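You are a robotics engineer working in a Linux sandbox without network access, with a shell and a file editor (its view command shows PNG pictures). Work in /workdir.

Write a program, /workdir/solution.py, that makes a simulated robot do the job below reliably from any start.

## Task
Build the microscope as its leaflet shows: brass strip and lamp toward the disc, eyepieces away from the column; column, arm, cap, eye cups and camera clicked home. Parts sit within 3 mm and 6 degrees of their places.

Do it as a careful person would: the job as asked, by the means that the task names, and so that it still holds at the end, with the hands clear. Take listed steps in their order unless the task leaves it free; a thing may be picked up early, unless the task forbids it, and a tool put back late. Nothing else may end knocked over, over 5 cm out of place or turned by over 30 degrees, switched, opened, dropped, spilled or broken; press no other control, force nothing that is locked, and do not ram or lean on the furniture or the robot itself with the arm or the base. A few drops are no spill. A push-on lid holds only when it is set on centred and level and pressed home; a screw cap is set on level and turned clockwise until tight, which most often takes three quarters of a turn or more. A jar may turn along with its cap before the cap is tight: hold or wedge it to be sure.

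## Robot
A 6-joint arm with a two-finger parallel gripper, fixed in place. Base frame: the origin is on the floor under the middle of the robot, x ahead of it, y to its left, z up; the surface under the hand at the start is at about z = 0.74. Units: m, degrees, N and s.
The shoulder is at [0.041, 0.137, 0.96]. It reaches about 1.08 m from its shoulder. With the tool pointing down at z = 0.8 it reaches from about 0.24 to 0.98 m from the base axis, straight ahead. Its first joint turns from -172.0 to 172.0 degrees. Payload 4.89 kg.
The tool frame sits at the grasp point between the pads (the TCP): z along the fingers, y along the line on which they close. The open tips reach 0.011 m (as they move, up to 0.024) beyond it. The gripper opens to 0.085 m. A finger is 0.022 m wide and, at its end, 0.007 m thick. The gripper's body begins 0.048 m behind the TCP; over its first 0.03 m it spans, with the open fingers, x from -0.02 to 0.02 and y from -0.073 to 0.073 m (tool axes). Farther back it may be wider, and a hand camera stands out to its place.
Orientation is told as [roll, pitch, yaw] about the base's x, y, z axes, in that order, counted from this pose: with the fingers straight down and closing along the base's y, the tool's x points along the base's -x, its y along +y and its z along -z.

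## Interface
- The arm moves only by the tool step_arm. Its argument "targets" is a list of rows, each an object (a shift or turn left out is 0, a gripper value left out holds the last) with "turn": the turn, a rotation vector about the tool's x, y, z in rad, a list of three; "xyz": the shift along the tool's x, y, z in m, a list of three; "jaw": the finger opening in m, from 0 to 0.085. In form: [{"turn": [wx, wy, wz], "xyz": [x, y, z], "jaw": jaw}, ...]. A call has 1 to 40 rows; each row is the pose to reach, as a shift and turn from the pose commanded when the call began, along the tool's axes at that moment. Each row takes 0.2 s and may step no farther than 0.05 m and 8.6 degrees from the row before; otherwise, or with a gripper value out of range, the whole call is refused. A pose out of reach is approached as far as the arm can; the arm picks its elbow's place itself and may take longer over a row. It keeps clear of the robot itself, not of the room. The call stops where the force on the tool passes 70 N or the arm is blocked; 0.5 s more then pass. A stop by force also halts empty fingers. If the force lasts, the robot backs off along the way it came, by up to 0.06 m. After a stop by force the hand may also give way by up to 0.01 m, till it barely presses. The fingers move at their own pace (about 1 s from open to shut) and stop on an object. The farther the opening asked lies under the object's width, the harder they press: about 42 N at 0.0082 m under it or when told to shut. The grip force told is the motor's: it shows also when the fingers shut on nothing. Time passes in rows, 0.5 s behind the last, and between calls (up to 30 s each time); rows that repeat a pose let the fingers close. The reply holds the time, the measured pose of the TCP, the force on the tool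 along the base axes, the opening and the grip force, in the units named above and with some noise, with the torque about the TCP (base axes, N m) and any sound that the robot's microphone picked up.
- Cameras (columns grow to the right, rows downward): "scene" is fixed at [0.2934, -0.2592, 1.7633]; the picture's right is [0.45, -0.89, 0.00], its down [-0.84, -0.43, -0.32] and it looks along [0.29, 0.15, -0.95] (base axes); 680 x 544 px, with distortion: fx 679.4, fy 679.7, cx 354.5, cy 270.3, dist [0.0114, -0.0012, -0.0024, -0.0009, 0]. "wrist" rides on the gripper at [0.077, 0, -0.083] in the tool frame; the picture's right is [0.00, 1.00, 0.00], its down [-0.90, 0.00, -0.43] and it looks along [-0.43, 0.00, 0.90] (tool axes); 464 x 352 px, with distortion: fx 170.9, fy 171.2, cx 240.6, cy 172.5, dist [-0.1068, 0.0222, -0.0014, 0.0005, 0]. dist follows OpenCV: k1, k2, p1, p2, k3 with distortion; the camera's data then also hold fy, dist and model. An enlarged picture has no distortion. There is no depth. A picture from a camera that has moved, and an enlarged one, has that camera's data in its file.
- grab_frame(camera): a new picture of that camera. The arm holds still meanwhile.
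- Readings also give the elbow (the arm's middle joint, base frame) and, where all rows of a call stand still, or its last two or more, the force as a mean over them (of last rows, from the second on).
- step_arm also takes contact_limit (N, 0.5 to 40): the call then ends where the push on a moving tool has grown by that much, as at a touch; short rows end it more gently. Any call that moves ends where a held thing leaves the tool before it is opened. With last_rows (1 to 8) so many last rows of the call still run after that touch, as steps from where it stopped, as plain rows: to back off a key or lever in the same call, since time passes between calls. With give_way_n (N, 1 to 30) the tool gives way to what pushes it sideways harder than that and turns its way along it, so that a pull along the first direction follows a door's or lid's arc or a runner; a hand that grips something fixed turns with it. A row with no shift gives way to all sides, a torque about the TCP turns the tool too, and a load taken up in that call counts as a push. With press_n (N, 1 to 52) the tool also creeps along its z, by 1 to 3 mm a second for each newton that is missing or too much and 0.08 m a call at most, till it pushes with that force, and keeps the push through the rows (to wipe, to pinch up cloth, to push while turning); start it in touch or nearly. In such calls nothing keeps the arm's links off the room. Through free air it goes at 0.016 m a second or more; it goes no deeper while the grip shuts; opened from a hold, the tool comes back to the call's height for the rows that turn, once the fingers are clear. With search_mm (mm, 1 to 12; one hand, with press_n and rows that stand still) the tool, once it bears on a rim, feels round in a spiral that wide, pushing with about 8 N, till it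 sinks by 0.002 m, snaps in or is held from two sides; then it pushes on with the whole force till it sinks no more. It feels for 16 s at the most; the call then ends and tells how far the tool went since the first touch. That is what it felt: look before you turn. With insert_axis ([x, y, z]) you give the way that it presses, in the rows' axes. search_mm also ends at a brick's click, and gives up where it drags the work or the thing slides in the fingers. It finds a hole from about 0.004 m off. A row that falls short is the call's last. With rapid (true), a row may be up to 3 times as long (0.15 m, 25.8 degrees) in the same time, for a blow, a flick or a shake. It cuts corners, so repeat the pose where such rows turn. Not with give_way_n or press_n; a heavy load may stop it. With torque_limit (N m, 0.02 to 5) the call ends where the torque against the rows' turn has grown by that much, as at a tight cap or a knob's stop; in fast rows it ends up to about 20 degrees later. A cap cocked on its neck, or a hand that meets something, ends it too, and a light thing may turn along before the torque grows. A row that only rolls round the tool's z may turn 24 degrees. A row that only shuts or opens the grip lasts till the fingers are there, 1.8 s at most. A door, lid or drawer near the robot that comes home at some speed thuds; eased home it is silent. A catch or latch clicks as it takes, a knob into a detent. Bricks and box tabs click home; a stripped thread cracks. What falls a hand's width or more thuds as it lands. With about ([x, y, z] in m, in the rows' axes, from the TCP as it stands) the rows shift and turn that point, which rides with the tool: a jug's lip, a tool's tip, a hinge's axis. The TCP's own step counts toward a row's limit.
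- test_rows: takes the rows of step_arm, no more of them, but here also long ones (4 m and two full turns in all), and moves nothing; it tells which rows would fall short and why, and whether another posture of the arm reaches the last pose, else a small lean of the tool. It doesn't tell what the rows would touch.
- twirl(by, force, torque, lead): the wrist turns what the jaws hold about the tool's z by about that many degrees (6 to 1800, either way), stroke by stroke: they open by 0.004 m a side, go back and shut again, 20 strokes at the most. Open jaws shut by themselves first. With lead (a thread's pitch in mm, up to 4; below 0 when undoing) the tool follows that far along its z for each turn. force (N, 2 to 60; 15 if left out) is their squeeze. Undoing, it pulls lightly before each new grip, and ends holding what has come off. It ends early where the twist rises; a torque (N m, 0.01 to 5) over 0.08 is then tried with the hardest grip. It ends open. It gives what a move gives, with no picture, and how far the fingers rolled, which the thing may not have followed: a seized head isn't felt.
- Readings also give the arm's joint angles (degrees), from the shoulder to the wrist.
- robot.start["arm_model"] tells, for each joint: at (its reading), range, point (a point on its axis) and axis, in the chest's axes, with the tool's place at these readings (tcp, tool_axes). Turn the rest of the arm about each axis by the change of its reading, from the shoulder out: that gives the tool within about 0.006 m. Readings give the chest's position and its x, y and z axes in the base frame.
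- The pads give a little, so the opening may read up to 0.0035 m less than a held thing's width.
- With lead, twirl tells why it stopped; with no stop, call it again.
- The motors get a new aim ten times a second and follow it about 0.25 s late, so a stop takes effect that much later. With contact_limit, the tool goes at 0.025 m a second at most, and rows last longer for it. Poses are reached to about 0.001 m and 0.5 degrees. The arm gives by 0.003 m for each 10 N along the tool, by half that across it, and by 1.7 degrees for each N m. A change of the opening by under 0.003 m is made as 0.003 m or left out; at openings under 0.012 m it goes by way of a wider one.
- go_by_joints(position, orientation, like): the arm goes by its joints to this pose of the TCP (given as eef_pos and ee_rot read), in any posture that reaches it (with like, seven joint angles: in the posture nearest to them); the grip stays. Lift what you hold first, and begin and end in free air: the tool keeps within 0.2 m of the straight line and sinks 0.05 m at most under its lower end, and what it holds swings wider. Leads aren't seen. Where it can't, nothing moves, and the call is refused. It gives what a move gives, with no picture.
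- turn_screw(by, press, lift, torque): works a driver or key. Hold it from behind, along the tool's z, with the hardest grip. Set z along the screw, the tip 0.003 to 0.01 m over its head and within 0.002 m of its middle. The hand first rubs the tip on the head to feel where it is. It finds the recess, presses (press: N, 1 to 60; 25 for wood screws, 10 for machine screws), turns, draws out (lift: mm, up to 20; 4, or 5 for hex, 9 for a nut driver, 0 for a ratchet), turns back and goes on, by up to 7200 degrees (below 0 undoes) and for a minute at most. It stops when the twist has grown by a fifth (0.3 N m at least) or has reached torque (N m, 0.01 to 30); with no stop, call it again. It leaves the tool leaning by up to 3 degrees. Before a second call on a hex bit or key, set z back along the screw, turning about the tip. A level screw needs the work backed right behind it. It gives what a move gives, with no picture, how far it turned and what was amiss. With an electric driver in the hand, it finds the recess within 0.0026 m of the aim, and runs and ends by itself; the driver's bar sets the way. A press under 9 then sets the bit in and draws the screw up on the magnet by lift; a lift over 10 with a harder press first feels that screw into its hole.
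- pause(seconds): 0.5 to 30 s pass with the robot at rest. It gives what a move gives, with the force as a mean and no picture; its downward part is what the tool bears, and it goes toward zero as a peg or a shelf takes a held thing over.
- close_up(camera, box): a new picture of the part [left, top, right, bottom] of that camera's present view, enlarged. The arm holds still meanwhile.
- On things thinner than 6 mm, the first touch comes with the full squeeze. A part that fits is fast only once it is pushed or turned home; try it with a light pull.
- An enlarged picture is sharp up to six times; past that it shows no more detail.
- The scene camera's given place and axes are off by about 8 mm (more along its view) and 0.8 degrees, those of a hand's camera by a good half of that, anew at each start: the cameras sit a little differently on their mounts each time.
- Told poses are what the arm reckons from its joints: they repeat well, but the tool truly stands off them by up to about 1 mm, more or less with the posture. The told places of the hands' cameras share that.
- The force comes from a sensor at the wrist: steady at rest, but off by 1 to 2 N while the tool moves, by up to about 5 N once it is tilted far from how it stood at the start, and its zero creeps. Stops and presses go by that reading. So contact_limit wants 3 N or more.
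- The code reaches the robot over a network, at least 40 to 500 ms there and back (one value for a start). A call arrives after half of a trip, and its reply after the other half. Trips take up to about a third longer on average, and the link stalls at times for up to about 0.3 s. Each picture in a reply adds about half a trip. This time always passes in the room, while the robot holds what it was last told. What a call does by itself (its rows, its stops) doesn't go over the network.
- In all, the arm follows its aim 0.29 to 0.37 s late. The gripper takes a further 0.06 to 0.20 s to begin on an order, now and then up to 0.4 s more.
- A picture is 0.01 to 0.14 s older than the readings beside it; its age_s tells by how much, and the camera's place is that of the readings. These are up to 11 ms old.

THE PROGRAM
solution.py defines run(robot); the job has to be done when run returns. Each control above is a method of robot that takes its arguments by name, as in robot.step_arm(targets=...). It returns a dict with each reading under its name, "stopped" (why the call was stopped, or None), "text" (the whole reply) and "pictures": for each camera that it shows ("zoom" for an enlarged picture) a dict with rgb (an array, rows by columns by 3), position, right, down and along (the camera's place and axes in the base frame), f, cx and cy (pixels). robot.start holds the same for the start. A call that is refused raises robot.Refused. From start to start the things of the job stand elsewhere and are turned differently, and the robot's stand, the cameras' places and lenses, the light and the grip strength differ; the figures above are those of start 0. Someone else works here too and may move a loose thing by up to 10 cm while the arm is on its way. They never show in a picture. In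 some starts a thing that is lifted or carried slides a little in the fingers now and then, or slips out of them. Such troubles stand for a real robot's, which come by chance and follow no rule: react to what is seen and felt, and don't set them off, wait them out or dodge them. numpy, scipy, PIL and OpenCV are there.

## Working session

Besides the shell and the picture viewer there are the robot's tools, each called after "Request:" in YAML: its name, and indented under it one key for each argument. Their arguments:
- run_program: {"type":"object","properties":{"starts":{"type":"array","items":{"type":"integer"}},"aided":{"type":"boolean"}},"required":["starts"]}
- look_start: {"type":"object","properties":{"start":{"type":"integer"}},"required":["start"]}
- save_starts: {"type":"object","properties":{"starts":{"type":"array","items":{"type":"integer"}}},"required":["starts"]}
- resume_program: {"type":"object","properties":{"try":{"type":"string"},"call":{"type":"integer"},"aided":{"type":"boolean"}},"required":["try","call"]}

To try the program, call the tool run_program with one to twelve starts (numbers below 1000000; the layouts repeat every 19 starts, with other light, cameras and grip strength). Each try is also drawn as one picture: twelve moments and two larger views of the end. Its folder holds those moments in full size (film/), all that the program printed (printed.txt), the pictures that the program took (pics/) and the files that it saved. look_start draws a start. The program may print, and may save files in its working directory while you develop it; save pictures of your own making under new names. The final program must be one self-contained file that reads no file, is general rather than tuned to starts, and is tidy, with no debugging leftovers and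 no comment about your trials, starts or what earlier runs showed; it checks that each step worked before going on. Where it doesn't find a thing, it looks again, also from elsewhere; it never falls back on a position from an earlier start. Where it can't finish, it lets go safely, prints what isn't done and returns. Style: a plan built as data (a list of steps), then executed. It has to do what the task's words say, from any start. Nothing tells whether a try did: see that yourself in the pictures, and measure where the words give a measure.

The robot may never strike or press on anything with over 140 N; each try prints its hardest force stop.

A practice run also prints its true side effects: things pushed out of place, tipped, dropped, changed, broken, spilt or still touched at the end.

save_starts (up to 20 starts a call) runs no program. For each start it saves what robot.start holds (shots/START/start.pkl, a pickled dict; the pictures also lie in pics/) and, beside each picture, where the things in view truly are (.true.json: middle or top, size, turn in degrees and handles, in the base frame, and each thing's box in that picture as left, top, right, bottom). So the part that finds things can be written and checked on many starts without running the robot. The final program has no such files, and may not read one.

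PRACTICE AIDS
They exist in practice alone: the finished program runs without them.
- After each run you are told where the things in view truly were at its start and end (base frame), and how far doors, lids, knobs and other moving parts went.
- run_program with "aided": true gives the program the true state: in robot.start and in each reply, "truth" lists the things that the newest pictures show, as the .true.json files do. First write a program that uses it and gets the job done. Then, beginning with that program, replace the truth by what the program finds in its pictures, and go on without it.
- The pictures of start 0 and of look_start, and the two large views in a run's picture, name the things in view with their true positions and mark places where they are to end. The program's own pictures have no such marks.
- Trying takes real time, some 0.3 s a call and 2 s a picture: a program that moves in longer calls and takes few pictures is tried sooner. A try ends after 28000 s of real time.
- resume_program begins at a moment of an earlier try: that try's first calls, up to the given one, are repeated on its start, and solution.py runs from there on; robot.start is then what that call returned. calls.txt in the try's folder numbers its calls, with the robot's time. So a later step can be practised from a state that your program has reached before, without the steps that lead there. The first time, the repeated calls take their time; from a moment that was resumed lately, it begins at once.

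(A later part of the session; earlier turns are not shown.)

```bash
cd /workdir && ls && wc -l src/* && cat build.sh && cat src/05_dev.py src/10_geometry.py src/20_parts.py
```

```text
__pycache__
build.sh
dev
pics
runs
shots
solution.py
src
start0
tmp
    18 src/05_dev.py
   256 src/10_geometry.py
   159 src/20_parts.py
   206 src/30_robot.py
   109 src/40_views.py
   144 src/50_fit.py
   140 src/55_search.py
   264 src/58_scene.py
   286 src/60_planning.py
   690 src/70_job.py
  2272 total
#!/bin/bash
# dev build keeps the #DEV lines; "final" strips them
cd /workdir
if [ "$1" = final ]; then cat src/*.py | grep -v '#DEV$' > solution.py; else cat src/*.py > solution.py; fi
python3 -m py_compile solution.py && wc -l solution.py
import numpy as np, cv2, time as _time, pickle as _pickle  #DEV
np.set_printoptions(precision=2, suppress=True, linewidth=200)  #DEV
_DEV = {'n': 0, 't': 0.0, 'views': None}  #DEV
_LOG = open("log.txt", "w") if __name__ != "__main__" else None  #DEV
def log(*a): print(f"[{_DEV['t']:6.1f}]", *a, flush=True, file=_LOG)  #DEV
def show(a, b, shape=None, axes=None):  #DEV
    m = np.zeros(3) if shape is None else shape.middle; R = np.eye(3) if axes is None else axes[:3, :3]  #DEV
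    return f"{(apply(b, m) - apply(a, m)) @ R * 1000}{np.degrees(vector_of(b @ inverse(a))) @ R}".replace('  ', ' ')  #DEV
def snap(tag, view, items):  #DEV
    im = (255 * (np.clip(view.rgb, 0, 255) / 255.) ** .75).astype(np.uint8); _DEV['n'] += 1  #DEV
    for i, (S, T) in enumerate(items):  #DEV
        if not view.may_show(apply(T, S.middle), S.radius): continue  #DEV
        P = apply(T, S.outline(apply(inverse(T), view.eye), 300, lambda p: view.shows(apply(T, p)))[1])  #DEV
        u = np.round(view.pixels(P[~view.hidden(P, items[:i] + items[i + 1:])])).astype(int)  #DEV
        im[u[:, 1], u[:, 0]] = [(255, 0, 0), (255, 255, 0), (0, 255, 255), (255, 0, 255)][i % 4]  #DEV
    name = f"v{_DEV['n']:03d}_{tag.replace(' ', '_')}"; cv2.imwrite(name + '.png', im[..., ::-1])  #DEV
    names = {v.shape if isinstance(v, Kind) else v: k for k, v in globals().items() if isinstance(v, (Kind, Shape))}  #DEV
    with open('views.pkl', 'ab') as f: _pickle.dump((name, np.clip(view.rgb + .5, 0, 255).astype(np.uint8), view.known, view.f, view.centre, view.tool, view.jaw, view.source.mount, [(names.get(S), T) for S, T in items]), f)  #DEV
import functools
import itertools
from dataclasses import dataclass, field

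import cv2
import numpy as np
from scipy.spatial import cKDTree
from scipy.spatial.transform import Rotation

MM = 0.001
X, Y, Z = np.eye(3)


# ---------------------------------------------------------------------------
# Poses (4 x 4 matrices)
# ---------------------------------------------------------------------------

def pose(position=(0, 0, 0), rotation=None):
    out = np.eye(4)
    out[:3, 3] = position
    if rotation is not None:
        out[:3, :3] = rotation
    return out


def shift(x=0.0, y=0.0, z=0.0):
    return pose((x, y, z))


def rotation_of(vector):
    return cv2.Rodrigues(np.asarray(vector, float))[0]


def vector_of(rotation):
    return Rotation.from_matrix(rotation[:3, :3]).as_rotvec()


def turn(axis, degrees):
    return pose(rotation=rotation_of(np.radians(degrees) * np.asarray(axis, float)))


def inverse(p):
    return np.linalg.inv(p)


def apply(p, points):
    return np.asarray(points) @ p[:3, :3].T + p[:3, 3]


def moved(p, offset):
    """The pose, shifted along the base axes."""
    return pose(offset) @ p


def nudged(p, step):
    """The pose after a small shift and turn (six numbers) in its own axes."""
    return p @ pose(step[:3], rotation_of(step[3:]))


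def twist(p):
    return np.r_[p[:3, 3], vector_of(p)]


def unit(v):
    v = np.asarray(v, float)
    return v / np.maximum(np.linalg.norm(v, axis=-1, keepdims=True), 1e-12)


def angle_between(a, b):
    return np.degrees(np.arccos(np.clip(unit(a) @ unit(b), -1, 1)))


def swing(a, b):
    """The shortest rotation that takes direction a to direction b."""
    axis = np.cross(a, b)
    if np.linalg.norm(axis) < 1e-9:
        axis = np.cross(a, X if abs(a[0]) < 0.9 else Y)
    return rotation_of(unit(axis) * np.radians(angle_between(a, b)))


def heading(p):
    return np.degrees(np.arctan2(p[1, 0], p[0, 0]))


def level_change(place, due):
    """The shift and turn, both level, that bring a pose over the due one."""
    return shift(*due[:2, 3]) @ turn(Z, heading(due @ inverse(place))) @ shift(*-place[:2, 3])


# ---------------------------------------------------------------------------
# Shapes
# ---------------------------------------------------------------------------

WHITE, DARK, BLUE, METAL, GLASS, BRASS, GREEN = range(7)


@dataclass
class Loft:
    """A solid through cross-sections (half x, half y, corner radius, z, tone of the next band), in mm."""
    rings: list
    place: np.ndarray = field(default_factory=pose)
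    is_round: bool = False

    def slabs(self):
        """Rounded boxes (half x, half y, corner radius, low z, high z) that enclose the solid."""
        slabs = []
        for a, b in zip(self.rings, self.rings[1:]):
            section = list(max(a, b)[:3])
            if b[3] > a[3] and slabs and slabs[-1][:3] == section:
                slabs[-1][4] = b[3]
            elif b[3] > a[3]:
                slabs.append([*section, a[3], b[3]])
        return np.array(slabs, float)


def lathe(*profile, place=None):
    """A solid of revolution from (radius, z, tone) points."""
    return Loft([(r, r, r, z, tone) for r, z, tone in profile], pose() if place is None else place, True)


def block(half_x, half_y, corner, low, high, tone, bevel=0.0, hole=None, place=None):
    """A rounded block; `hole` is (half width, z of its floor) of a square hole from the top."""
    inner = (half_x - bevel, half_y - bevel, max(corner - bevel, 0.0))
    through = hole is not None and hole[1] <= low
    rings = [(hole[0], hole[0], 0, low) if through else (0, 0, 0, low), (*inner, low)]
    if bevel:
        rings += [(half_x, half_y, corner, low + bevel), (half_x, half_y, corner, high - bevel)]
    rings.append((*inner, high))
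    if hole is None:
        rings.append((0, 0, 0, high))
    else:
        rings += [(hole[0], hole[0], 0, high), (hole[0], hole[0], 0, hole[1])]
    return Loft([(*ring, tone) for ring in rings], pose() if place is None else place)


class Shape:
    """A mesh of lofts that tells which of its edges and faces an eye sees."""

    def __init__(self, *lofts):
        self.lofts = lofts
        self.points = np.zeros((0, 3))
        self.quads, self.edges, self.sides = (np.zeros((0, n), int) for n in (4, 2, 2))
        self.normals, self.tones, self.creases = np.zeros((0, 3)), np.zeros(0, int), np.zeros(0, bool)
        for loft in lofts:
            self._add(loft)
        corners = self.points[self.quads]
        self.centres = corners.mean(1)
        self.areas = np.linalg.norm(np.cross(corners[:, 2] - corners[:, 0], corners[:, 3] - corners[:, 1]), axis=1) / 2
        self.middle = (self.points.min(0) + self.points.max(0)) / 2
        self.radius = np.linalg.norm(self.points - self.middle, axis=1).max()
        self.skin = np.r_[self.surface(250), self.points[::max(1, len(self.points) // 100)]]

    def _add(self, loft):
        rings = np.array(loft.rings, float)
        if loft.is_round:
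            angles, quadrant = np.arange(32) * np.pi / 16, np.zeros((32, 2))
        else:
            angles = (np.arange(4)[:, None] + np.linspace(0, 1, 5)).ravel() * np.pi / 2
            quadrant = np.repeat([[1, 1], [-1, 1], [-1, -1], [1, -1]], 5, axis=0)
        rays = np.c_[np.cos(angles), np.sin(angles)]
        outward = unit(rays + np.roll(rays, -1, 0))
        flat = (rings[:, None, :2] - rings[:, None, 2:3]) * quadrant + rings[:, None, 2:3] * rays
        count, n = len(rings), len(angles)
        points = np.dstack([flat, np.repeat(rings[:, 3:4], n, 1)]) * MM
        widening = (np.diff(flat, axis=0) * outward).sum(2)
        normals = unit(np.dstack([np.diff(rings[:, 3])[:, None, None] * outward, -widening]))
        vertex = len(self.points) + np.arange(count * n).reshape(count, n)
        face = len(self.quads) + np.arange((count - 1) * n).reshape(count - 1, n)
        ahead, tones = np.roll(vertex, -1, 1), rings[:-1, 4].astype(int)
        edges = [np.dstack([vertex[:-1], vertex[1:]]).reshape(-1, 2)]
        sides = [np.dstack([np.roll(face, 1, 1), face]).reshape(-1, 2)]
        sharp = (np.maximum(rings[:-1, 2], rings[1:, 2]) < 1) & (np.diff(rings[:, 3]) != 0)
        creases = [(sharp[:, None] & (np.arange(n) % 5 == 2) & (not loft.is_round)).ravel()]
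        closed = np.allclose(rings[0, :4], rings[-1, :4])
        for k in range(0 if closed else 1, count - 1):
            edges.append(np.c_[vertex[k], ahead[k]])
            sides.append(np.c_[face[k - 1], face[k]])
            creases.append(((normals[k - 1] * normals[k]).sum(1) < 0.85) | (tones[k - 1] != tones[k]))
        self.points = np.r_[self.points, apply(loft.place, points.reshape(-1, 3))]
        self.quads = np.r_[self.quads, np.dstack([vertex[:-1], ahead[:-1], ahead[1:], vertex[1:]]).reshape(-1, 4)]
        self.normals = np.r_[self.normals, normals.reshape(-1, 3) @ loft.place[:3, :3].T]
        self.tones = np.r_[self.tones, np.repeat(tones, n)]
        self.edges = np.concatenate([self.edges, *edges])
        self.sides = np.concatenate([self.sides, *sides])
        self.creases = np.concatenate([self.creases, *creases])

    def clearance(self, points):
        """The distance of points (in its frame) from the shape, holes filled; below 0 inside it."""
        nearest = np.full(len(points), np.inf)
        for loft in self.lofts:
            local = apply(inverse(loft.place), points)[:, None] / MM
            half_x, half_y, corner, low, high = loft.slabs.T
            x, y = np.abs(local[..., 0]) - half_x + corner, np.abs(local[..., 1]) - half_y + corner
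            side = np.hypot(np.maximum(x, 0), np.maximum(y, 0)) + np.minimum(np.maximum(x, y), 0) - corner
            end = np.maximum(low - local[..., 2], local[..., 2] - high)
            distance = np.hypot(np.maximum(side, 0), np.maximum(end, 0)) + np.minimum(np.maximum(side, end), 0)
            nearest = np.minimum(nearest, distance.min(1) * MM)
        return nearest

    def facing(self, eye):
        return ((eye - self.centres) * self.normals).sum(1)

    def hides(self, eye, points):
        """Which of the points lie behind this shape as seen from the eye (all in its frame)."""
        hidden = np.zeros(len(points), bool)
        rays, centre = unit(points - eye), self.middle - eye
        near = np.linalg.norm(centre - (rays @ centre)[:, None] * rays, axis=1) < self.radius
        height = self.facing(eye)
        front = (height > 1e-6) & (self.areas > 1e-9)
        if near.any() and front.any():
            corners = self.points[self.quads[front]] - eye
            walls = unit(np.cross(np.roll(corners, -1, 1), corners)).astype(np.float32)
            inside = (points[near] - eye) @ self.normals[front].T + height[front] < -0.15 * MM
            for k in range(4):
                inside &= rays[near].astype(np.float32) @ walls[:, k].T > -1e-6
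            hidden[near] = inside.any(1)
        return hidden

    def outline(self, eye, count, wanted=None):
        """Up to `count` evenly spread visible edge points, as (edge numbers, points, directions);
        `wanted` tells which points are of use."""
        front = (self.facing(eye) > 0)[self.sides]
        live = np.flatnonzero((front[:, 0] != front[:, 1]) | (self.creases & front.any(1)))
        start, end = self.points[self.edges[live, 0]], self.points[self.edges[live, 1]]
        lengths = np.linalg.norm(unit(end - eye) - unit(start - eye), axis=1)
        total = np.cumsum(lengths)
        marks = (np.arange(8 * count) + 0.5) * total[-1] / (8 * count)
        k = np.searchsorted(total, marks)
        points = end[k] + (start[k] - end[k]) * ((total[k] - marks) / lengths[k])[:, None]
        chosen = np.arange(len(k)) if wanted is None else np.flatnonzero(wanted(points))
        chosen = chosen[::max(1, round(len(chosen) / count))]
        chosen = chosen[~self.hides(eye, points[chosen])]
        return live[k[chosen]], points[chosen], unit(end - start)[k[chosen]]

    def contrasts(self, eye, edges):
        """How surely these edges show: those between two faces of one tone may not."""
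        sides = self.sides[edges]
        plain = (self.facing(eye)[sides] > 0).all(1) & (self.tones[sides[:, 0]] == self.tones[sides[:, 1]])
        return np.where(plain, 0.4, 1.0)

    def patches(self, eye, count):
        """Up to `count` evenly spread visible surface points, as (face numbers, points)."""
        return self._spread(self.areas * np.maximum(self.facing(eye), 0), count, eye)

    def surface(self, count):
        return self._spread(self.areas, count, None)[1]

    def _spread(self, weights, count, eye):
        total = np.cumsum(weights)
        k = np.searchsorted(total, (np.arange(count) + 0.5) * total[-1] / count)
        u, v = (0.1 + 0.8 * (np.arange(count)[:, None] * step % 1) for step in (0.7549, 0.5698))
        a, b, c, d = self.points[self.quads[k]].transpose(1, 0, 2)
        points = (a * (1 - u) + b * u) * (1 - v) + (d * (1 - u) + c * u) * v
        seen = np.ones(count, bool) if eye is None else ~self.hides(eye, points)
        return k[seen], points[seen]


# ---------------------------------------------------------------------------
# The kit (mm; each part's z is its axis, with the origin at its underside)
# ---------------------------------------------------------------------------

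def at(x=0.0, y=0.0, z=0.0):
    return shift(x * MM, y * MM, z * MM)


def tube(outer, inner, low, high, tone, place=None):
    return lathe((inner, low, tone), (outer, low, tone), (outer, high, tone), (inner, high, tone),
                 (inner, low, tone), place=place)


@dataclass(frozen=True)
class Site:
    """Where the pads may take a part: the point between them, the width there, the angle of the
    closing line from the part's x, how far the tips reach past the point, a cost, and the line's slope."""
    point: tuple
    width: float
    across: float = 0.0
    bite: float = 9.0
    cost: float = 0.0
    slope: float = 0.0


@dataclass(eq=False)
class Kind:
    """A kind of thing. `sides` is its symmetry about z (0: round); `rests` are the turns in which
    it can lie besides standing; `alike` things look the same upside down, and `reversible` ones also fit so;
    `telltale` is a point that has to be in sight for its pose in the fingers to be known."""
    name: str
    shape: Shape
    sides: int = 1
    sites: tuple = ()
    rests: tuple = ()
    alike: bool = False
    reversible: bool = False
    telltale: tuple = None

    def flip(self, axis=X):
        """The pose of the part turned over about its middle."""
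        return pose(self.shape.middle) @ turn(axis, 180) @ pose(-self.shape.middle)

    def lookalikes(self):
        """The other poses of the part that a rough search may take for this one."""
        spins = [turn(Z, angle) for angle in ((0, 90, 180, 270) if self.sides == 1 else (0,))]
        return [] if self.alike else spins[1:] + [spin @ self.flip() for spin in spins]

    def twins(self):
        """The poses of the part that fit its seat as well as this one."""
        count = self.sides or 24
        spins = [turn(Z, 360 * k / count) for k in range(count)]
        return spins + [spin @ self.flip() for spin in spins if self.reversible]

    def canonical(self, place, up=Z):
        """Of the poses that look alike, the one that points up; for a tilted round part, with its x level."""
        if self.alike and place[:3, 2] @ (Z if self.reversible else up) < 0:
            place = place @ self.flip()
        if self.sides == 0 and abs(place[2, 2]) < 0.9999:
            level = unit(np.cross(Z, place[:3, 2]))
            place = pose(place[:3, 3], np.c_[level, np.cross(place[:3, 2], level), place[:3, 2]])
        return place


def all_round(sides, *sites):
    """The sites, repeated for each closing line of a square or round part."""
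    angles = (0, 90) if sides else range(0, 180, 15)
    return tuple(Site(tuple(apply(turn(Z, a), s.point)), s.width, a, s.bite, s.cost) for s in sites for a in angles)


def end_to_end(length, *bites):
    """Sites for taking a lying part by its end faces."""
    return tuple(Site((0, 0, length / 2), length, 0, bite, 1.0, 90) for bite in bites)


ON_SIDE, UPSIDE_DOWN = turn(X, 90), turn(X, 180)
EYE_TUBES = [at(x, -24.9, 72.8) @ turn(X, 30) for x in (-31, 31)]

SOCKETS = Shape(block(22.9, 22.9, 4.9, 14, 49.6, WHITE, hole=(10.25, 16), place=at(0, 75.1)),
                block(12.8, 12.8, 2.5, 15, 29.9, DARK, hole=(7.35, 16), place=at(64, -20)))
FOOT = Kind("foot", Shape(
    block(85, 110, 19.8, 0, 16.3, WHITE, bevel=2.4), tube(33, 30.6, 16, 18.4, METAL, place=at(0, -20)), *SOCKETS.lofts))
DISC = Kind("stage disc", Shape(lathe((0, 0, DARK), (28.8, 0, DARK), (28.8, 10.8, DARK), (0, 10.8, DARK))),
            0, all_round(0, Site((0, 0, 7.5), 58, bite=3.0)), (ON_SIDE,), alike=True, reversible=True)
LAMP = Kind("lamp", Shape(
    block(6.85, 6.85, 0.3, 0, 52, DARK),
    lathe((0, -13.9, METAL), (8.5, -13.9, METAL), (8.5, 7, METAL), (12, 14.1, METAL), (12, 18.2, METAL),
          (0, 18.2, METAL), place=at(0, 0, 55.8) @ turn(Y, -120))),
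    1, (Site((6, 0, 58), 18, 90, 7.0), *(Site((-2, 0, 54.8), 32, 0, bite, 0.5, 30) for bite in (4.0, 7.0)),
        *(Site((0, 0, z), 14, across, bite, 0.2) for z in (8, 24, 30, 36) for across in (0, 90) for bite in (4.0, 8.0))),
    (turn(X, 90) @ turn(Z, -9), turn(X, -90) @ turn(Z, 9), turn(Y, 80), turn(Y, -75)), telltale=(0, 0, 0))
COLUMN = Kind("column", Shape(
    block(9.9, 9.9, 0.5, 0, 190, METAL), block(5, 0.1, 0, 39, 177.6, BRASS, place=at(0, -9.9))),
    1, all_round(4, Site((0, 0, 172), 20, bite=12.0),
                 *(Site((0, 0, z), 20, bite=bite, cost=1.5 - z / 150) for z in range(15, 180, 23) for bite in (0, 7))),
    tuple(ON_SIDE @ turn(Z, a) for a in (0, 90, 180, 270)))
SLEEVE = Kind("sleeve", Shape(block(16.95, 16.95, 2.8, 0, 45, DARK, hole=(10.45, 0))),
              4, all_round(4, *(Site((0, y, z), 34, cost=abs(y) / 40) for y in (0, -7, 7) for z in (33, 12)))
              + end_to_end(45, 0, 8), (ON_SIDE,), alike=True, reversible=True)
ARM = Kind("focus arm", Shape(
    block(21.95, 21.95, 4.6, 0, 42, WHITE, hole=(10.3, 0)),
    block(16.95, 23, 2.8, 2, 32.2, WHITE, place=at(0, -43.9)),
    tube(32.3, 24.35, 0, 24.2, WHITE, place=at(0, -95)),
    *(lathe((5.7, 17, DARK), (5.7, 24.9, DARK), (14.7, 24.9, DARK), (14.7, 38.3, DARK), (0, 38.3, DARK),
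            place=at(0, -41, 18.2) @ turn(Y, a)) for a in (90, -90))),
    1, (*(Site((0, y, z), 44, cost=abs(y) / 40) for y in (0, -8, 8) for z in (30, 12)),
        Site((0, -41, 18), 77, cost=2.0), Site((0, 0, 21), 42, 0, 0, 3.0, 90), Site((0, -95, 12), 24, 0, -20, 3.0, 90),
        *(Site((0, -95, 14), 64.6, across, cost=3.0) for across in (-30, 0, 30))),
    (turn(X, 170), turn(Y, 90), turn(Y, -90)))
CAP = Kind("column cap", Shape(
    block(13.9, 13.9, 2.7, -7.6, 0, DARK, hole=(10.3, -7.6), place=UPSIDE_DOWN),
    block(13.9, 13.9, 2.7, 7.6, 15.9, DARK, bevel=1.8)),
    4, all_round(4, Site((0, 0, 9), 28, bite=5.5)) + end_to_end(16, 0, 8), (UPSIDE_DOWN, ON_SIDE))
ZOOM = Kind("zoom body", Shape(lathe(
    (0, 0, DARK), (21.3, 0, DARK), (21.3, 11, DARK), (24, 11, WHITE), (24, 41.8, WHITE), (27.7, 41.8, DARK),
    (27.7, 53.7, WHITE), (27.7, 69.9, WHITE), (17.5, 69.9, WHITE), (16.35, 68.6, WHITE), (16.35, 53.7, GLASS),
    (0, 53.7, GLASS))),
    0, all_round(0, Site((0, 0, 58), 55.4, bite=10.0), Site((0, 0, 62), 55.4, bite=6.0, cost=0.3),
                 Site((0, 0, 24), 48, bite=6.0, cost=2.0)) + end_to_end(70, 0, 8),
    (turn(X, 83), turn(X, 50), UPSIDE_DOWN))
HEAD = Kind("binocular head", Shape(
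    lathe((0, 0, METAL), (16, 0, METAL), (16, 14, METAL)),
    block(48, 27.9, 11.5, 14, 47.1, WHITE, bevel=3.6),
    tube(14.45, 12.65, 47, 62.5, DARK, place=at(0, 12.1)),
    *(tube(14.45, 12.65, -38, 0, DARK, place=mouth) for mouth in EYE_TUBES)),
    1, (Site((0, 0, 38), 56, 90, 8.0), Site((0, 0, 41), 56, 90, 6.0, 0.3), Site((0, 12, 57), 29, 0, 6.0, 2.0),
        Site((0, 12, 57), 29, 90, 6.0, 2.0), Site((0, 0, 7), 32, 0, 6.0, 3.0),
        *(Site((x, -20, 64.3), 29, 0, bite, 2.5) for x in (-31, 31) for bite in (5.0, 9.0)),
        *(Site((x, 0, z), 56, 90, 8.0, 2.5) for x in (-36, 36) for z in (25, 32))),
    (*(turn(X, a) for a in (-53, 53, -90, 79, -156, 150)), *(turn(Y, a) for a in (24, -24, 90, -90))))
EYEPIECE = Kind("eyepiece", Shape(lathe(
    (0, 0, METAL), (11.45, 0, METAL), (11.45, 19.9, DARK), (15.07, 19.9, DARK), (15.07, 30.5, WHITE),
    (15.07, 32.75, DARK), (15.07, 36.85, DARK), (13.06, 37.95, DARK), (13.06, 42, DARK), (9, 42, GLASS), (0, 42, GLASS))),
    0, all_round(0, Site((0, 0, 28), 30, bite=5.0), Site((0, 0, 31), 30, bite=3.0, cost=0.5),
                 Site((0, 0, 8), 23, bite=5.0, cost=2.0)) + end_to_end(42, 0, 6),
    (ON_SIDE, turn(X, 80), UPSIDE_DOWN))
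CUP = Kind("eye cup", Shape(lathe((13.9, 0, DARK), (16.55, 0, DARK), (16.55, 14, DARK), (13.4, 14, DARK), (13.9, 0, DARK))),
           0, all_round(0, Site((0, 0, 8), 33, bite=5.0)) + end_to_end(14, -8, 4), (ON_SIDE, UPSIDE_DOWN), alike=True)
ADAPTER = Kind("camera adapter", Shape(lathe(
    (0, 0, METAL), (10.9, 0, METAL), (10.9, 13.9, METAL), (14.6, 13.9, METAL), (14.6, 35.9, METAL),
    (12.05, 35.9, METAL), (12.05, 39.8, METAL), (11.1, 40.9, METAL), (8, 40.9, GLASS), (0, 40.9, GLASS))),
    0, all_round(0, Site((0, 0, 28), 29.2), Site((0, 0, 30), 29.2, bite=4.0, cost=0.5)) + end_to_end(41, 0, 6), (ON_SIDE, UPSIDE_DOWN))
CAMERA = Kind("camera", Shape(
    tube(16.1, 12.4, 0, 6, DARK), block(19.85, 19.85, 5.4, 6, 39.9, BLUE, bevel=1.0),
    lathe((12, 39.9, DARK), (12, 40.1, DARK), (0, 40.1, DARK))),
    4, all_round(4, Site((0, 0, 28), 40), Site((0, 0, 23), 40, bite=-8.0, cost=1.0)) + end_to_end(40, 0, 8), (ON_SIDE, UPSIDE_DOWN))

HOLDERS = Shape(block(21.9, 21.9, 3.1, 8, 33.4, DARK, hole=(10.5, 8), place=at(-270, 95)),
                block(17.9, 17.9, 3, 8, 19.4, DARK, hole=(7.5, 8), place=at(-340, 85)))
BOARD = Shape(block(380, 150, 12, 0, 8, GREEN), *HOLDERS.lofts)
COLUMN_HOLDER = at(-270, 95, 8)
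LEANING = turn(X, -28)
PRINTED_FRAMES = ((202, 8.7, 271), (202, 95.7, 183.7), (121.2, 95.7, 271), (40.4, 95.7, 271))
LEAFLET = Shape(block(211.5, 1.5, 0, 0, 304, WHITE, place=LEANING),
                *(block(half, 0.1, 0, low, high, WHITE, place=LEANING @ at(y=-1.5)) for half, low, high in PRINTED_FRAMES))
BEHIND_LEAFLET = Shape(block(212, 103, 0, -100, 304, WHITE, place=LEANING @ at(y=100)))
TABLE, BOARD_TOP = 0.740, 0.748
```

```bash
cd /workdir && cat src/55_search.py src/58_scene.py
```

```text
# ---------------------------------------------------------------------------
# Searching pictures for a shape
# ---------------------------------------------------------------------------

DIRECTIONS = 8


def ramp(values, low, high):
    return np.clip((values - low) / (high - low), 0, 1)


def greenish(rgb):
    return (rgb[..., 1] > 1.13 * rgb[..., 0] + 2) & (rgb[..., 1] > 0.98 * rgb[..., 2]) & (rgb[..., 1] < 1.35 * rgb[..., 2])


def colours(view):
    """(lightness, redness, blueness) of each pixel, as logarithms relative to the board's green."""
    rgb = cv2.GaussianBlur(view.rgb, (0, 0), 0.8)
    board = greenish(rgb) & (view.known > 0)
    if board.mean() > 0.03:
        view.source.green = np.median(rgb[board], axis=0)
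    ratio = np.log((rgb + 4) / (view.source.green + 4))
    return ratio.mean(2), ratio[..., 0] - ratio[..., 1], ratio[..., 2] - ratio[..., 1]


def tone_maps(view):
    """How well each pixel suits each tone."""
    light, red, blue = colours(view)
    grey = ramp(red, 0.05, 0.15) * ramp(red, 0.55, 0.4)
    dark = ramp(light, 0.15, -0.05) * ramp(blue - red, 0.6, 0.4) * ramp(red, 0.6, 0.45)
    maps = {WHITE: grey * ramp(light, -0.6, -0.1) * (0.5 + 0.5 * ramp(blue - red, -0.36, -0.27)),
            DARK: dark * np.maximum(np.maximum(grey, ramp(light, -0.7, -1.1)), ramp(blue, 0.1, 0.2)),
            BLUE: ramp(blue - red, 0.3, 0.7),
            METAL: 0.85 * ramp(red, 0.55, 0.4) * ramp(blue - red, 0.6, 0.4),
            GLASS: 0.5 + 0.5 * ramp(blue - red, -0.1, 0.1) * ramp(blue, 0.1, 0.2),
            BRASS: ramp(blue, -0.05, -0.2) * ramp(light, 0.4, 0.0),
            GREEN: ramp(red, 0.17, 0.08) * ramp(blue, 0.2, 0.1)}
    return [maps[tone] for tone in sorted(maps)]


def edge_maps(view, reach):
    """For each direction, how near each pixel is to a clear edge that runs that way."""
    dx, dy = (cv2.Sobel(view.smooth, cv2.CV_32F, *order) / 8 for order in ((1, 0), (0, 1)))
    across = np.arctan2(2 * (dx * dy).mean(2), (dx * dx - dy * dy).mean(2)) / 2
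    square = (dx * dx + dy * dy).mean(2)
    clarity = square / (square + view.grain ** 2) * view.known
    disc = cv2.getStructuringElement(cv2.MORPH_ELLIPSE, (2 * int(reach * 0.7) + 1,) * 2)
    suits = (clarity * np.sin(across - k * np.pi / DIRECTIONS) ** 16 for k in range(DIRECTIONS))
    return [cv2.GaussianBlur(cv2.dilate(suit.astype(np.float32), disc), (0, 0), reach / 2) for suit in suits]


def silhouette(view, things):
    mask = np.zeros(view.known.shape, np.uint8)
    for shape, place in things:
        points = apply(place, shape.points)
        front = (apply(inverse(view.camera), points)[:, 2] > 0.01)[shape.quads].all(1)
        front &= shape.facing(apply(inverse(place), view.eye)) > 0
        for quad in np.round(view.pixels(points)[shape.quads[front]]).astype(np.int32):
            cv2.fillConvexPoly(mask, quad, 1)
    return mask > 0


@functools.lru_cache(None)
def aspect(shape, direction):
    """Edge points with their directions, and surface points with their tones, as seen from a direction."""
    eye = shape.middle + 0.4 * unit(direction)
    _, points, directions = shape.outline(eye, 56)
    faces, patches = shape.patches(eye, 28)
    return points, directions, patches, shape.tones[faces]


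class Evidence:
    """A view's edge and tone maps, stacked into one picture, with the known things blanked."""

    def __init__(self, view, reach):
        self.view, self.tones = view, np.array(tone_maps(view), np.float32)
        self.maps = np.concatenate([edge_maps(view, reach), self.tones])
        self.blank(view.hand)

    def blank(self, things):
        self.maps[:, silhouette(self.view, things) | (self.view.known == 0)] = 0.35

    def scores(self, shape, rotation, middles):
        """How well the shape, turned so, suits each of some neighbouring places; NaN out of the picture."""
        view, camera, centre = self.view, self.view.camera, middles.mean(0)
        pixels = view.pixels(middles)
        inside = ((pixels > 10) & (pixels < view.size - 10)).all(1)
        out = np.full(len(middles), np.nan)
        if not inside.any():
            return out
        direction = tuple(np.round(4 * unit(view.eye - centre) @ rotation))
        points, directions, patches, tones = aspect(shape, direction)
        offsets = (np.r_[points, patches] - shape.middle) @ rotation.T
        along = offsets[:len(points)] + centre
        along = view.pixels(along + 1e-4 * directions @ rotation.T) - view.pixels(along)
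        layers = np.r_[np.round(np.arctan2(along[:, 1], along[:, 0]) * DIRECTIONS / np.pi) % DIRECTIONS, DIRECTIONS + tones]
        local, offsets = apply(inverse(camera), middles[inside]).astype(np.float32), (offsets @ camera[:3, :3]).astype(np.float32)
        scale = np.float32(view.f) / (local[:, 2:] + offsets[:, 2])
        columns = (local[:, :1] + offsets[:, 0]) * scale + np.float32(view.centre[0])
        rows = np.clip((local[:, 1:2] + offsets[:, 1]) * scale + np.float32(view.centre[1]), 0, int(view.size[1]) - 1)
        values = cv2.remap(self.maps.reshape(-1, view.size[0]), columns, rows + (layers * view.size[1]).astype(np.float32),
                           cv2.INTER_NEAREST, borderMode=cv2.BORDER_REPLICATE)
        out[inside] = values[:, :len(points)].mean(1) * values[:, len(points):].mean(1)
        return out


def search(shape, evidence, spots, turns, keep):
    """The likeliest poses of a shape that rests, in one of the turns, on one of the spots."""
    keys = np.floor(spots[:, :2] / 0.12) @ (1000, 1)
    cells = [np.flatnonzero(keys == key) for key in np.unique(keys)]
    table = np.zeros((len(turns), len(spots)))
    heights = [-((shape.points - shape.middle) @ turned[2, :3]).min() for turned in turns]
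    for row, turned, height in zip(table, turns, heights):
        for cell in cells:
            scores = np.array([e.scores(shape, turned[:3, :3], spots[cell] + height * Z) for e in evidence])
            row[cell] = np.nansum(scores, 0) / (np.isfinite(scores).sum(0) + 0.3)
    found = []
    for _ in range(keep):
        k, spot = np.unravel_index(table.argmax(), table.shape)
        if table[k, spot] <= 0:
            break
        found.append(pose(spots[spot] + heights[k] * Z) @ turns[k] @ pose(-shape.middle))
        near = np.linalg.norm(spots - spots[spot], axis=1) < 0.6 * shape.radius
        alike = np.array([np.trace(turned[:3, :3].T @ turns[k][:3, :3]) > 2.4 for turned in turns])
        table[np.ix_(alike, near)] = 0
        table[:, near] *= 0.85
    return found


def likeness(shape, place, evidence, others):
    """How well edges and tones bear out a pose, from 0 to 1."""
    tones = []
    for e in evidence:
        faces, points = shape.patches(apply(inverse(place), e.view.eye), 60)
        seen = ~e.view.hidden(apply(place, points), others)
        column, row = np.round(e.view.pixels(apply(place, points[seen]))).astype(int).T
        tones += list(e.tones[shape.tones[faces[seen]], row, column])
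    return support(shape, place, [e.view for e in evidence], others) * sum(tones) / (len(tones) + 3)


# ---------------------------------------------------------------------------
# What stands on the table
# ---------------------------------------------------------------------------

LOOSE_KINDS = (HEAD, ARM, COLUMN, ZOOM, CAMERA, DISC, SLEEVE, EYEPIECE, EYEPIECE, CUP, CUP, CAP, LAMP, ADAPTER)
CLUTTER_HEIGHT = 80
QUICK_SEARCH = (("expected", 0.44), ("standing", 0.6), ("tipped", 0.53), ("again", 0.45), ("again", 0.36))
THOROUGH_SEARCH = (*QUICK_SEARCH[:-1], ("perched", 0.42), QUICK_SEARCH[-1])


@dataclass(eq=False)
class Thing:
    """A part: its pose when last seen (None: unknown); once built in, its due pose on the foot and what bears it."""
    kind: Kind
    place: np.ndarray = None
    home: np.ndarray = None
    base: "Thing" = None
    doubtful: bool = False

    def stands_on(self, other):
        return self is other or (self.base is not None and self.base.stands_on(other))

    @property
    def shape(self):
        return self.kind.shape

    @property
    def middle(self):
        return apply(self.place, self.shape.middle)


def grid(half_x, half_y, step):
    return np.mgrid[-half_x:half_x:step, -half_y:half_y:step, 0:1].transpose(1, 2, 3, 0)[:, :, 0]


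def find_board(views):
    """The board's rough pose from its colour, with its y away from the robot; None if it isn't seen."""
    step, best = 0.006, (0.35, None)
    window = (round(0.3 / step), round(0.76 / step))
    for yaw in range(-180, 0, 2):
        points = apply(shift(0.6, 0, BOARD_TOP) @ turn(Z, yaw), grid(0.8, 0.6, step))
        votes = np.zeros((2, *points.shape[:2]), np.float32)
        for view in views:
            pixels = view.pixels(points)
            seen = view.read(view.known, pixels)
            votes += seen * greenish(view.read(view.rgb, pixels)), seen
        share = cv2.blur(votes[0] / np.maximum(votes[1], 1), window, borderType=cv2.BORDER_CONSTANT)
        if share.max() > best[0]:
            best = share.max(), pose(points.reshape(-1, 3)[share.argmax()] - (BOARD_TOP - TABLE) * Z) @ turn(Z, yaw)
    return best[1]


def turns_of(kind, rests):
    """The turns in which to search for a kind."""
    step = np.clip(np.degrees(0.005 / kind.shape.radius), 7.5, 15)
    turns = []
    for rest in rests:
        sides = kind.sides if abs(rest[2, 2]) > 0.99 else 1
        angles = np.linspace(0, 360 / sides, round(360 / sides / step), endpoint=False) if sides else [0]
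        turns += [turn(Z, angle) @ rest for angle in angles]
    return turns


class Scene:
    """The poses of the parts and of everything that the hand has to keep clear of."""

    def __init__(self):
        self.board = None
        self.foot = Thing(FOOT, home=pose())
        self.things = [self.foot, *(Thing(kind) for kind in LOOSE_KINDS)]
        self.leaflet = []
        self.clutter = []
        self.firm_clutter = []
        self.mirages = []

    def solids(self, *but):
        """The (shape, pose) of the things that may hide others."""
        parts = [(t.shape, t.place) for t in self.things if t.place is not None and t not in but]
        return [(BOARD, self.board), *self.leaflet, *parts]

    def floor(self, points):
        """The height of what lies under the points."""
        on_board = (np.abs(apply(inverse(self.board), points)[..., :2]) < (0.38, 0.15)).all(-1)
        height = np.where(on_board, BOARD_TOP, TABLE)
        if self.foot.place is not None:
            on_foot = (np.abs(apply(inverse(self.foot.place), points)[..., :2]) < (0.085, 0.11)).all(-1)
            height = np.where(on_foot, BOARD_TOP + 0.0163, height)
        return height

    def near_board(self, point):
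        return (np.abs(apply(inverse(self.board), point)[:2] - (0, 0.035)) < (0.48, 0.205)).all()

    def spots(self, step, half_x=0.52, half_y=0.27):
        points = apply(self.board, grid(half_x, half_y, step).reshape(-1, 3))
        for _, place in self.leaflet:
            local = apply(inverse(place), points)
            points = points[(np.abs(local[:, 0]) > 0.212) | (local[:, 1] < 0.005)]
        return np.c_[points[:, :2], self.floor(points)]

    def perches(self):
        """Spots on top of the things that stand on the table, and half way up them."""
        spots, solids = self.spots(0.004), [*self.solids(), *self.firm_clutter]
        skin = np.concatenate([apply(place, shape.surface(1500)) for shape, place in solids if shape is not LEAFLET])
        nearby = cKDTree(skin[:, :2]).query_ball_point(spots[:, :2], 0.012)
        rise = np.array([skin[near, 2].max(initial=0) for near in nearby]) - spots[:, 2]
        return np.concatenate([(spots + np.outer(share * rise, Z))[rise > 0.01] for share in (0.5, 1)])

    def is_clear(self, shape, place):
        """Whether a shape in that pose keeps out of all known things."""
        skin = apply(place, shape.skin)
        return all((other.clearance(apply(inverse(where), skin)) < -2 * MM).mean() < 0.15 for other, where in self.solids())

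    def free_spots(self, thing, count=2):
        """The places on the board that lie farthest from all other things."""
        spots = self.spots(0.01, 0.37 - thing.shape.radius, 0.14 - thing.shape.radius)
        points = np.c_[spots[:, :2], np.full(len(spots), BOARD_TOP + 0.012)]
        solids = [(HOLDERS, self.board), *self.solids(thing)[1:], *self.clutter]
        room = np.min([shape.clearance(apply(inverse(place), points)) for shape, place in solids], axis=0)
        merit, found = np.minimum(room, 0.11) - 0.05 * np.linalg.norm(spots[:, :2] - (0.55, 0), axis=1), []
        for _ in range(count):
            found.append(spots[merit.argmax()])
            merit[np.linalg.norm(spots - found[-1], axis=1) < 0.08] = -np.inf
        return found

    def carry_along(self, thing, place):
        """Gives a built-in thing a new pose, and moves all that it bears along with it."""
        change = place @ inverse(thing.place)
        for other in self.things:
            if other.stands_on(thing):
                other.place = change @ other.place

    def gap_under(self, shape, place):
        """How far a shape floats over the floor; below 0 where it is sunk into it."""
        points = apply(place, shape.skin)
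        return (points[:, 2] - self.floor(points)).min()

    def flattened(self, kind, place):
        """The pose, set flat on the floor, upright or upside down; None where it is far from either."""
        if abs(place[2, 2]) < 0.975:
            return None
        middle = apply(place, kind.shape.middle)
        turned = swing(place[:3, 2], np.sign(place[2, 2]) * Z) @ place[:3, :3]
        return pose((*middle[:2], self.floor(middle) + kind.shape.middle[2]), turned) @ pose(-kind.shape.middle)

    def rate(self, thing, place, evidence):
        """How likely a pose is: it has to suit the views, rest on the floor and keep out of other things."""
        shape = thing.shape
        loose = [(t.shape, t.place) for t in self.things if t is not thing and t.place is not None and t.home is None]
        taken = [(HOLDERS, self.board), *loose, *((BEHIND_LEAFLET, where) for _, where in self.leaflet)]
        core = apply(place, shape.middle + 0.5 * (shape.surface(20) - shape.middle))
        if any((other.clearance(apply(inverse(where), core)) < 0.002).mean() > 0.4 for other, where in taken):
            return 0.0
        middle = apply(place, shape.middle)
        doubts = (0.1 * ramp(abs(self.gap_under(shape, place)), 1.5 * MM, 8 * MM), 0.05 * (thing.kind.canonical(place)[2, 2] < 0.9999),
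                  0.1 * ramp(BOARD.clearance(apply(inverse(self.board), [middle]))[0], 0.06, 0.15),
                  0.12 * any(box.clearance(apply(inverse(where), [middle]))[0] < 0 for box, where in self.clutter),
                  0.15 * any(kind is thing.kind and np.linalg.norm(middle - at) < 0.012 for kind, at in self.mirages))
        return likeness(shape, place, evidence, self.solids(thing)) - sum(doubts)

    def candidates(self, thing, guesses, evidence):
        """(quality, pose) for each guess after fitting it freely and as standing flat, the best first."""
        views, others, rated = [e.view for e in evidence], self.solids(thing), []
        for guess in guesses:
            free = fit(thing.shape, guess, spread(4, 3, 8, 8), views, others, (3, 2, 1.2, 0.6, 0), count=140)
            flat = self.flattened(thing.kind, guess)
            flat = self.flattened(thing.kind, free) if flat is None else flat
            places = [free] if flat is None else [free, fit(
                thing.shape, flat, spread(4, 0.2, 0.03, 8), views, others, (2.5, 1.2, 0.6, 0), count=140)]
            rated.append(best_of((self.rate(thing, p, evidence), p) for p in places))
        return sorted(rated, key=lambda pair: -pair[0])

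    def find(self, things, views, hints, stages=QUICK_SEARCH):
        """Searches the views for the things in stages, each with the least quality that it accepts."""
        evidence = [Evidence(view, 3) for view in views]
        parts = [(t.shape, t.place) for t in self.things if t.place is not None and t is not self.foot]
        for e in evidence:
            e.blank([(HOLDERS, self.board), (SOCKETS, self.foot.place), *parts])
        guesses = {thing: list(hints.get(thing, ())) for thing in things}
        for stage, least in stages:
            for thing in (t for t in things if t.place is None):
                rests = {"standing": [pose()], "tipped": thing.kind.rests}.get(stage)
                if rests:
                    spots = self.spots(0.006 if thing.shape.radius > 0.05 else 0.004)
                    guesses[thing] += search(thing.shape, evidence, spots, turns_of(thing.kind, rests), 5)
                if stage == "perched":
                    turns = turns_of(thing.kind, [pose(), *thing.kind.rests])
                    places = search(thing.shape, [Evidence(view, 3) for view in views], self.perches(), turns, 30)
                    guesses[thing] += [place for place in places if self.is_clear(thing.shape, place)][:8]
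                rated = self.candidates(thing, guesses[thing], evidence)
                if rated:
                    others = [rated[0][1] @ other for other in thing.kind.lookalikes()]
                    rated = sorted(rated + self.candidates(thing, others, evidence), key=lambda pair: -pair[0])
                guesses[thing] = [place for _, place in rated[:4]]
                if rated: log('   find', thing.kind.name, stage, np.array([q for q, _ in rated[:3]]), apply(rated[0][1], thing.shape.middle) * 1000)  #DEV
                if rated and rated[0][0] > least:
                    thing.doubtful = stage in ("again", "perched")
                    thing.place = thing.kind.canonical(rated[0][1], hints[thing][0][:3, 2] if hints.get(thing) else Z)
                    for e in evidence:
                        e.blank([(thing.shape, thing.place)])

    def find_foot(self, views, calibrate):
        """The foot's pose, found with or without a first calibration of the camera; None if it isn't seen."""
        evidence = [Evidence(view, 8) for view in views]
        spots = self.spots(0.008, 0.42, 0.2)
        spots[:, 2] = BOARD_TOP
        camera, mount, rated = views[0].source, views[0].source.mount, []
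        for guess in search(FOOT.shape, evidence, spots, [turn(Z, a) for a in range(0, 360, 6)], 4):
            for flip in (0, 180):
                place = fit(FOOT.shape, guess @ turn(Z, flip), spread(10, 0.5, 0.1, 5), views,
                            blurs=(10, 6, 4, 2, 1, 0), calibrate=calibrate)
                rated.append((support(FOOT.shape, place, views), place, camera.mount))
                camera.mount = mount
        quality, place, mount = best_of(rated)
        log('   foot', np.sort([r[0] for r in rated])[::-1])  #DEV
        if quality > (0.55 if calibrate else 0.4):
            camera.mount = mount
            return place
        return None

    def fit_board(self, views):
        others = [(FOOT.shape, self.foot.place)]
        places = [fit(BOARD, self.board @ turn(Z, flip), spread(15, 0.2, 0.02, 3), views, others,
                      (15, 8, 4, 2, 1, 0), count=600) for flip in (0, 180)]
        self.board = max(places, key=lambda place: support(BOARD, place, views, others))

    def find_leaflet(self, view, views):
        """Finds the leaflet in a view of the whole of it; tells whether it is there."""
        spots = apply(self.board @ shift(y=0.33), grid(0.35, 0.14, 0.007).reshape(-1, 3))
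        turns = [turn(Z, heading(self.board) + angle) for angle in range(-40, 41, 2)]
        others, rated = self.solids(), []
        for guess in search(LEAFLET, [Evidence(view, 4)], spots, turns, 5):
            place = fit(LEAFLET, guess, spread(8, 0.5, 0.3, 3), [view, *views], others, (6, 4, 2, 1, 0), count=400)
            rated.append((support(LEAFLET, place, [view], others, 1.0), place))
        quality, place = best_of(rated)
        log('   leaflet', np.array([q for q, _ in rated]), place[:3, 3] * 1000, round(heading(place), 1))  #DEV
        if quality > 0.45:
            self.leaflet = [(LEAFLET, place)]
        return quality > 0.45

    def find_clutter(self, views):
        """Boxes round whatever lies beside the board and is no part: coloured cloth and dark, firm things."""
        step = 0.004
        points = apply(self.board @ shift(z=0.015), grid(0.64, 0.4, step))
        votes = np.zeros((3, *points.shape[:2]))
        for view in views:
            light, red, blue = colours(view)
            known = [*self.solids(), *view.hand]
            free = (view.known > 0) & (cv2.dilate(silhouette(view, known).astype(np.uint8), np.ones((9, 9))) == 0)
            coloured = (red > 0.6) | (blue - red > 0.2)
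            odd = coloured | ((light < -0.25) & (blue - red > -0.28))
            votes += [view.read(mask, view.pixels(points)) for mask in (odd & free, free, coloured & free)]
        taken = (votes[0] > 0.7 * votes[1]) & (apply(inverse(self.board), points)[..., 1] > -0.17)
        taken = cv2.morphologyEx(taken.astype(np.uint8), cv2.MORPH_OPEN, np.ones((4, 4)))
        count, labels = cv2.connectedComponents(taken)
        self.clutter, self.firm_clutter = [], []
        for label in range(1, count):
            if (labels == label).sum() * step ** 2 > 0.06 ** 2:
                centre, size, angle = cv2.minAreaRect((points[labels == label][:, :2] / MM).astype(np.float32))
                box = block(size[0] / 2, size[1] / 2, min(size) / 5, 0, CLUTTER_HEIGHT, DARK)
                self.clutter.append((Shape(box), pose((*np.multiply(centre, MM), TABLE)) @ turn(Z, angle)))
                if votes[2][labels == label].sum() < 0.6 * votes[0][labels == label].sum():
                    self.firm_clutter.append(self.clutter[-1])
```

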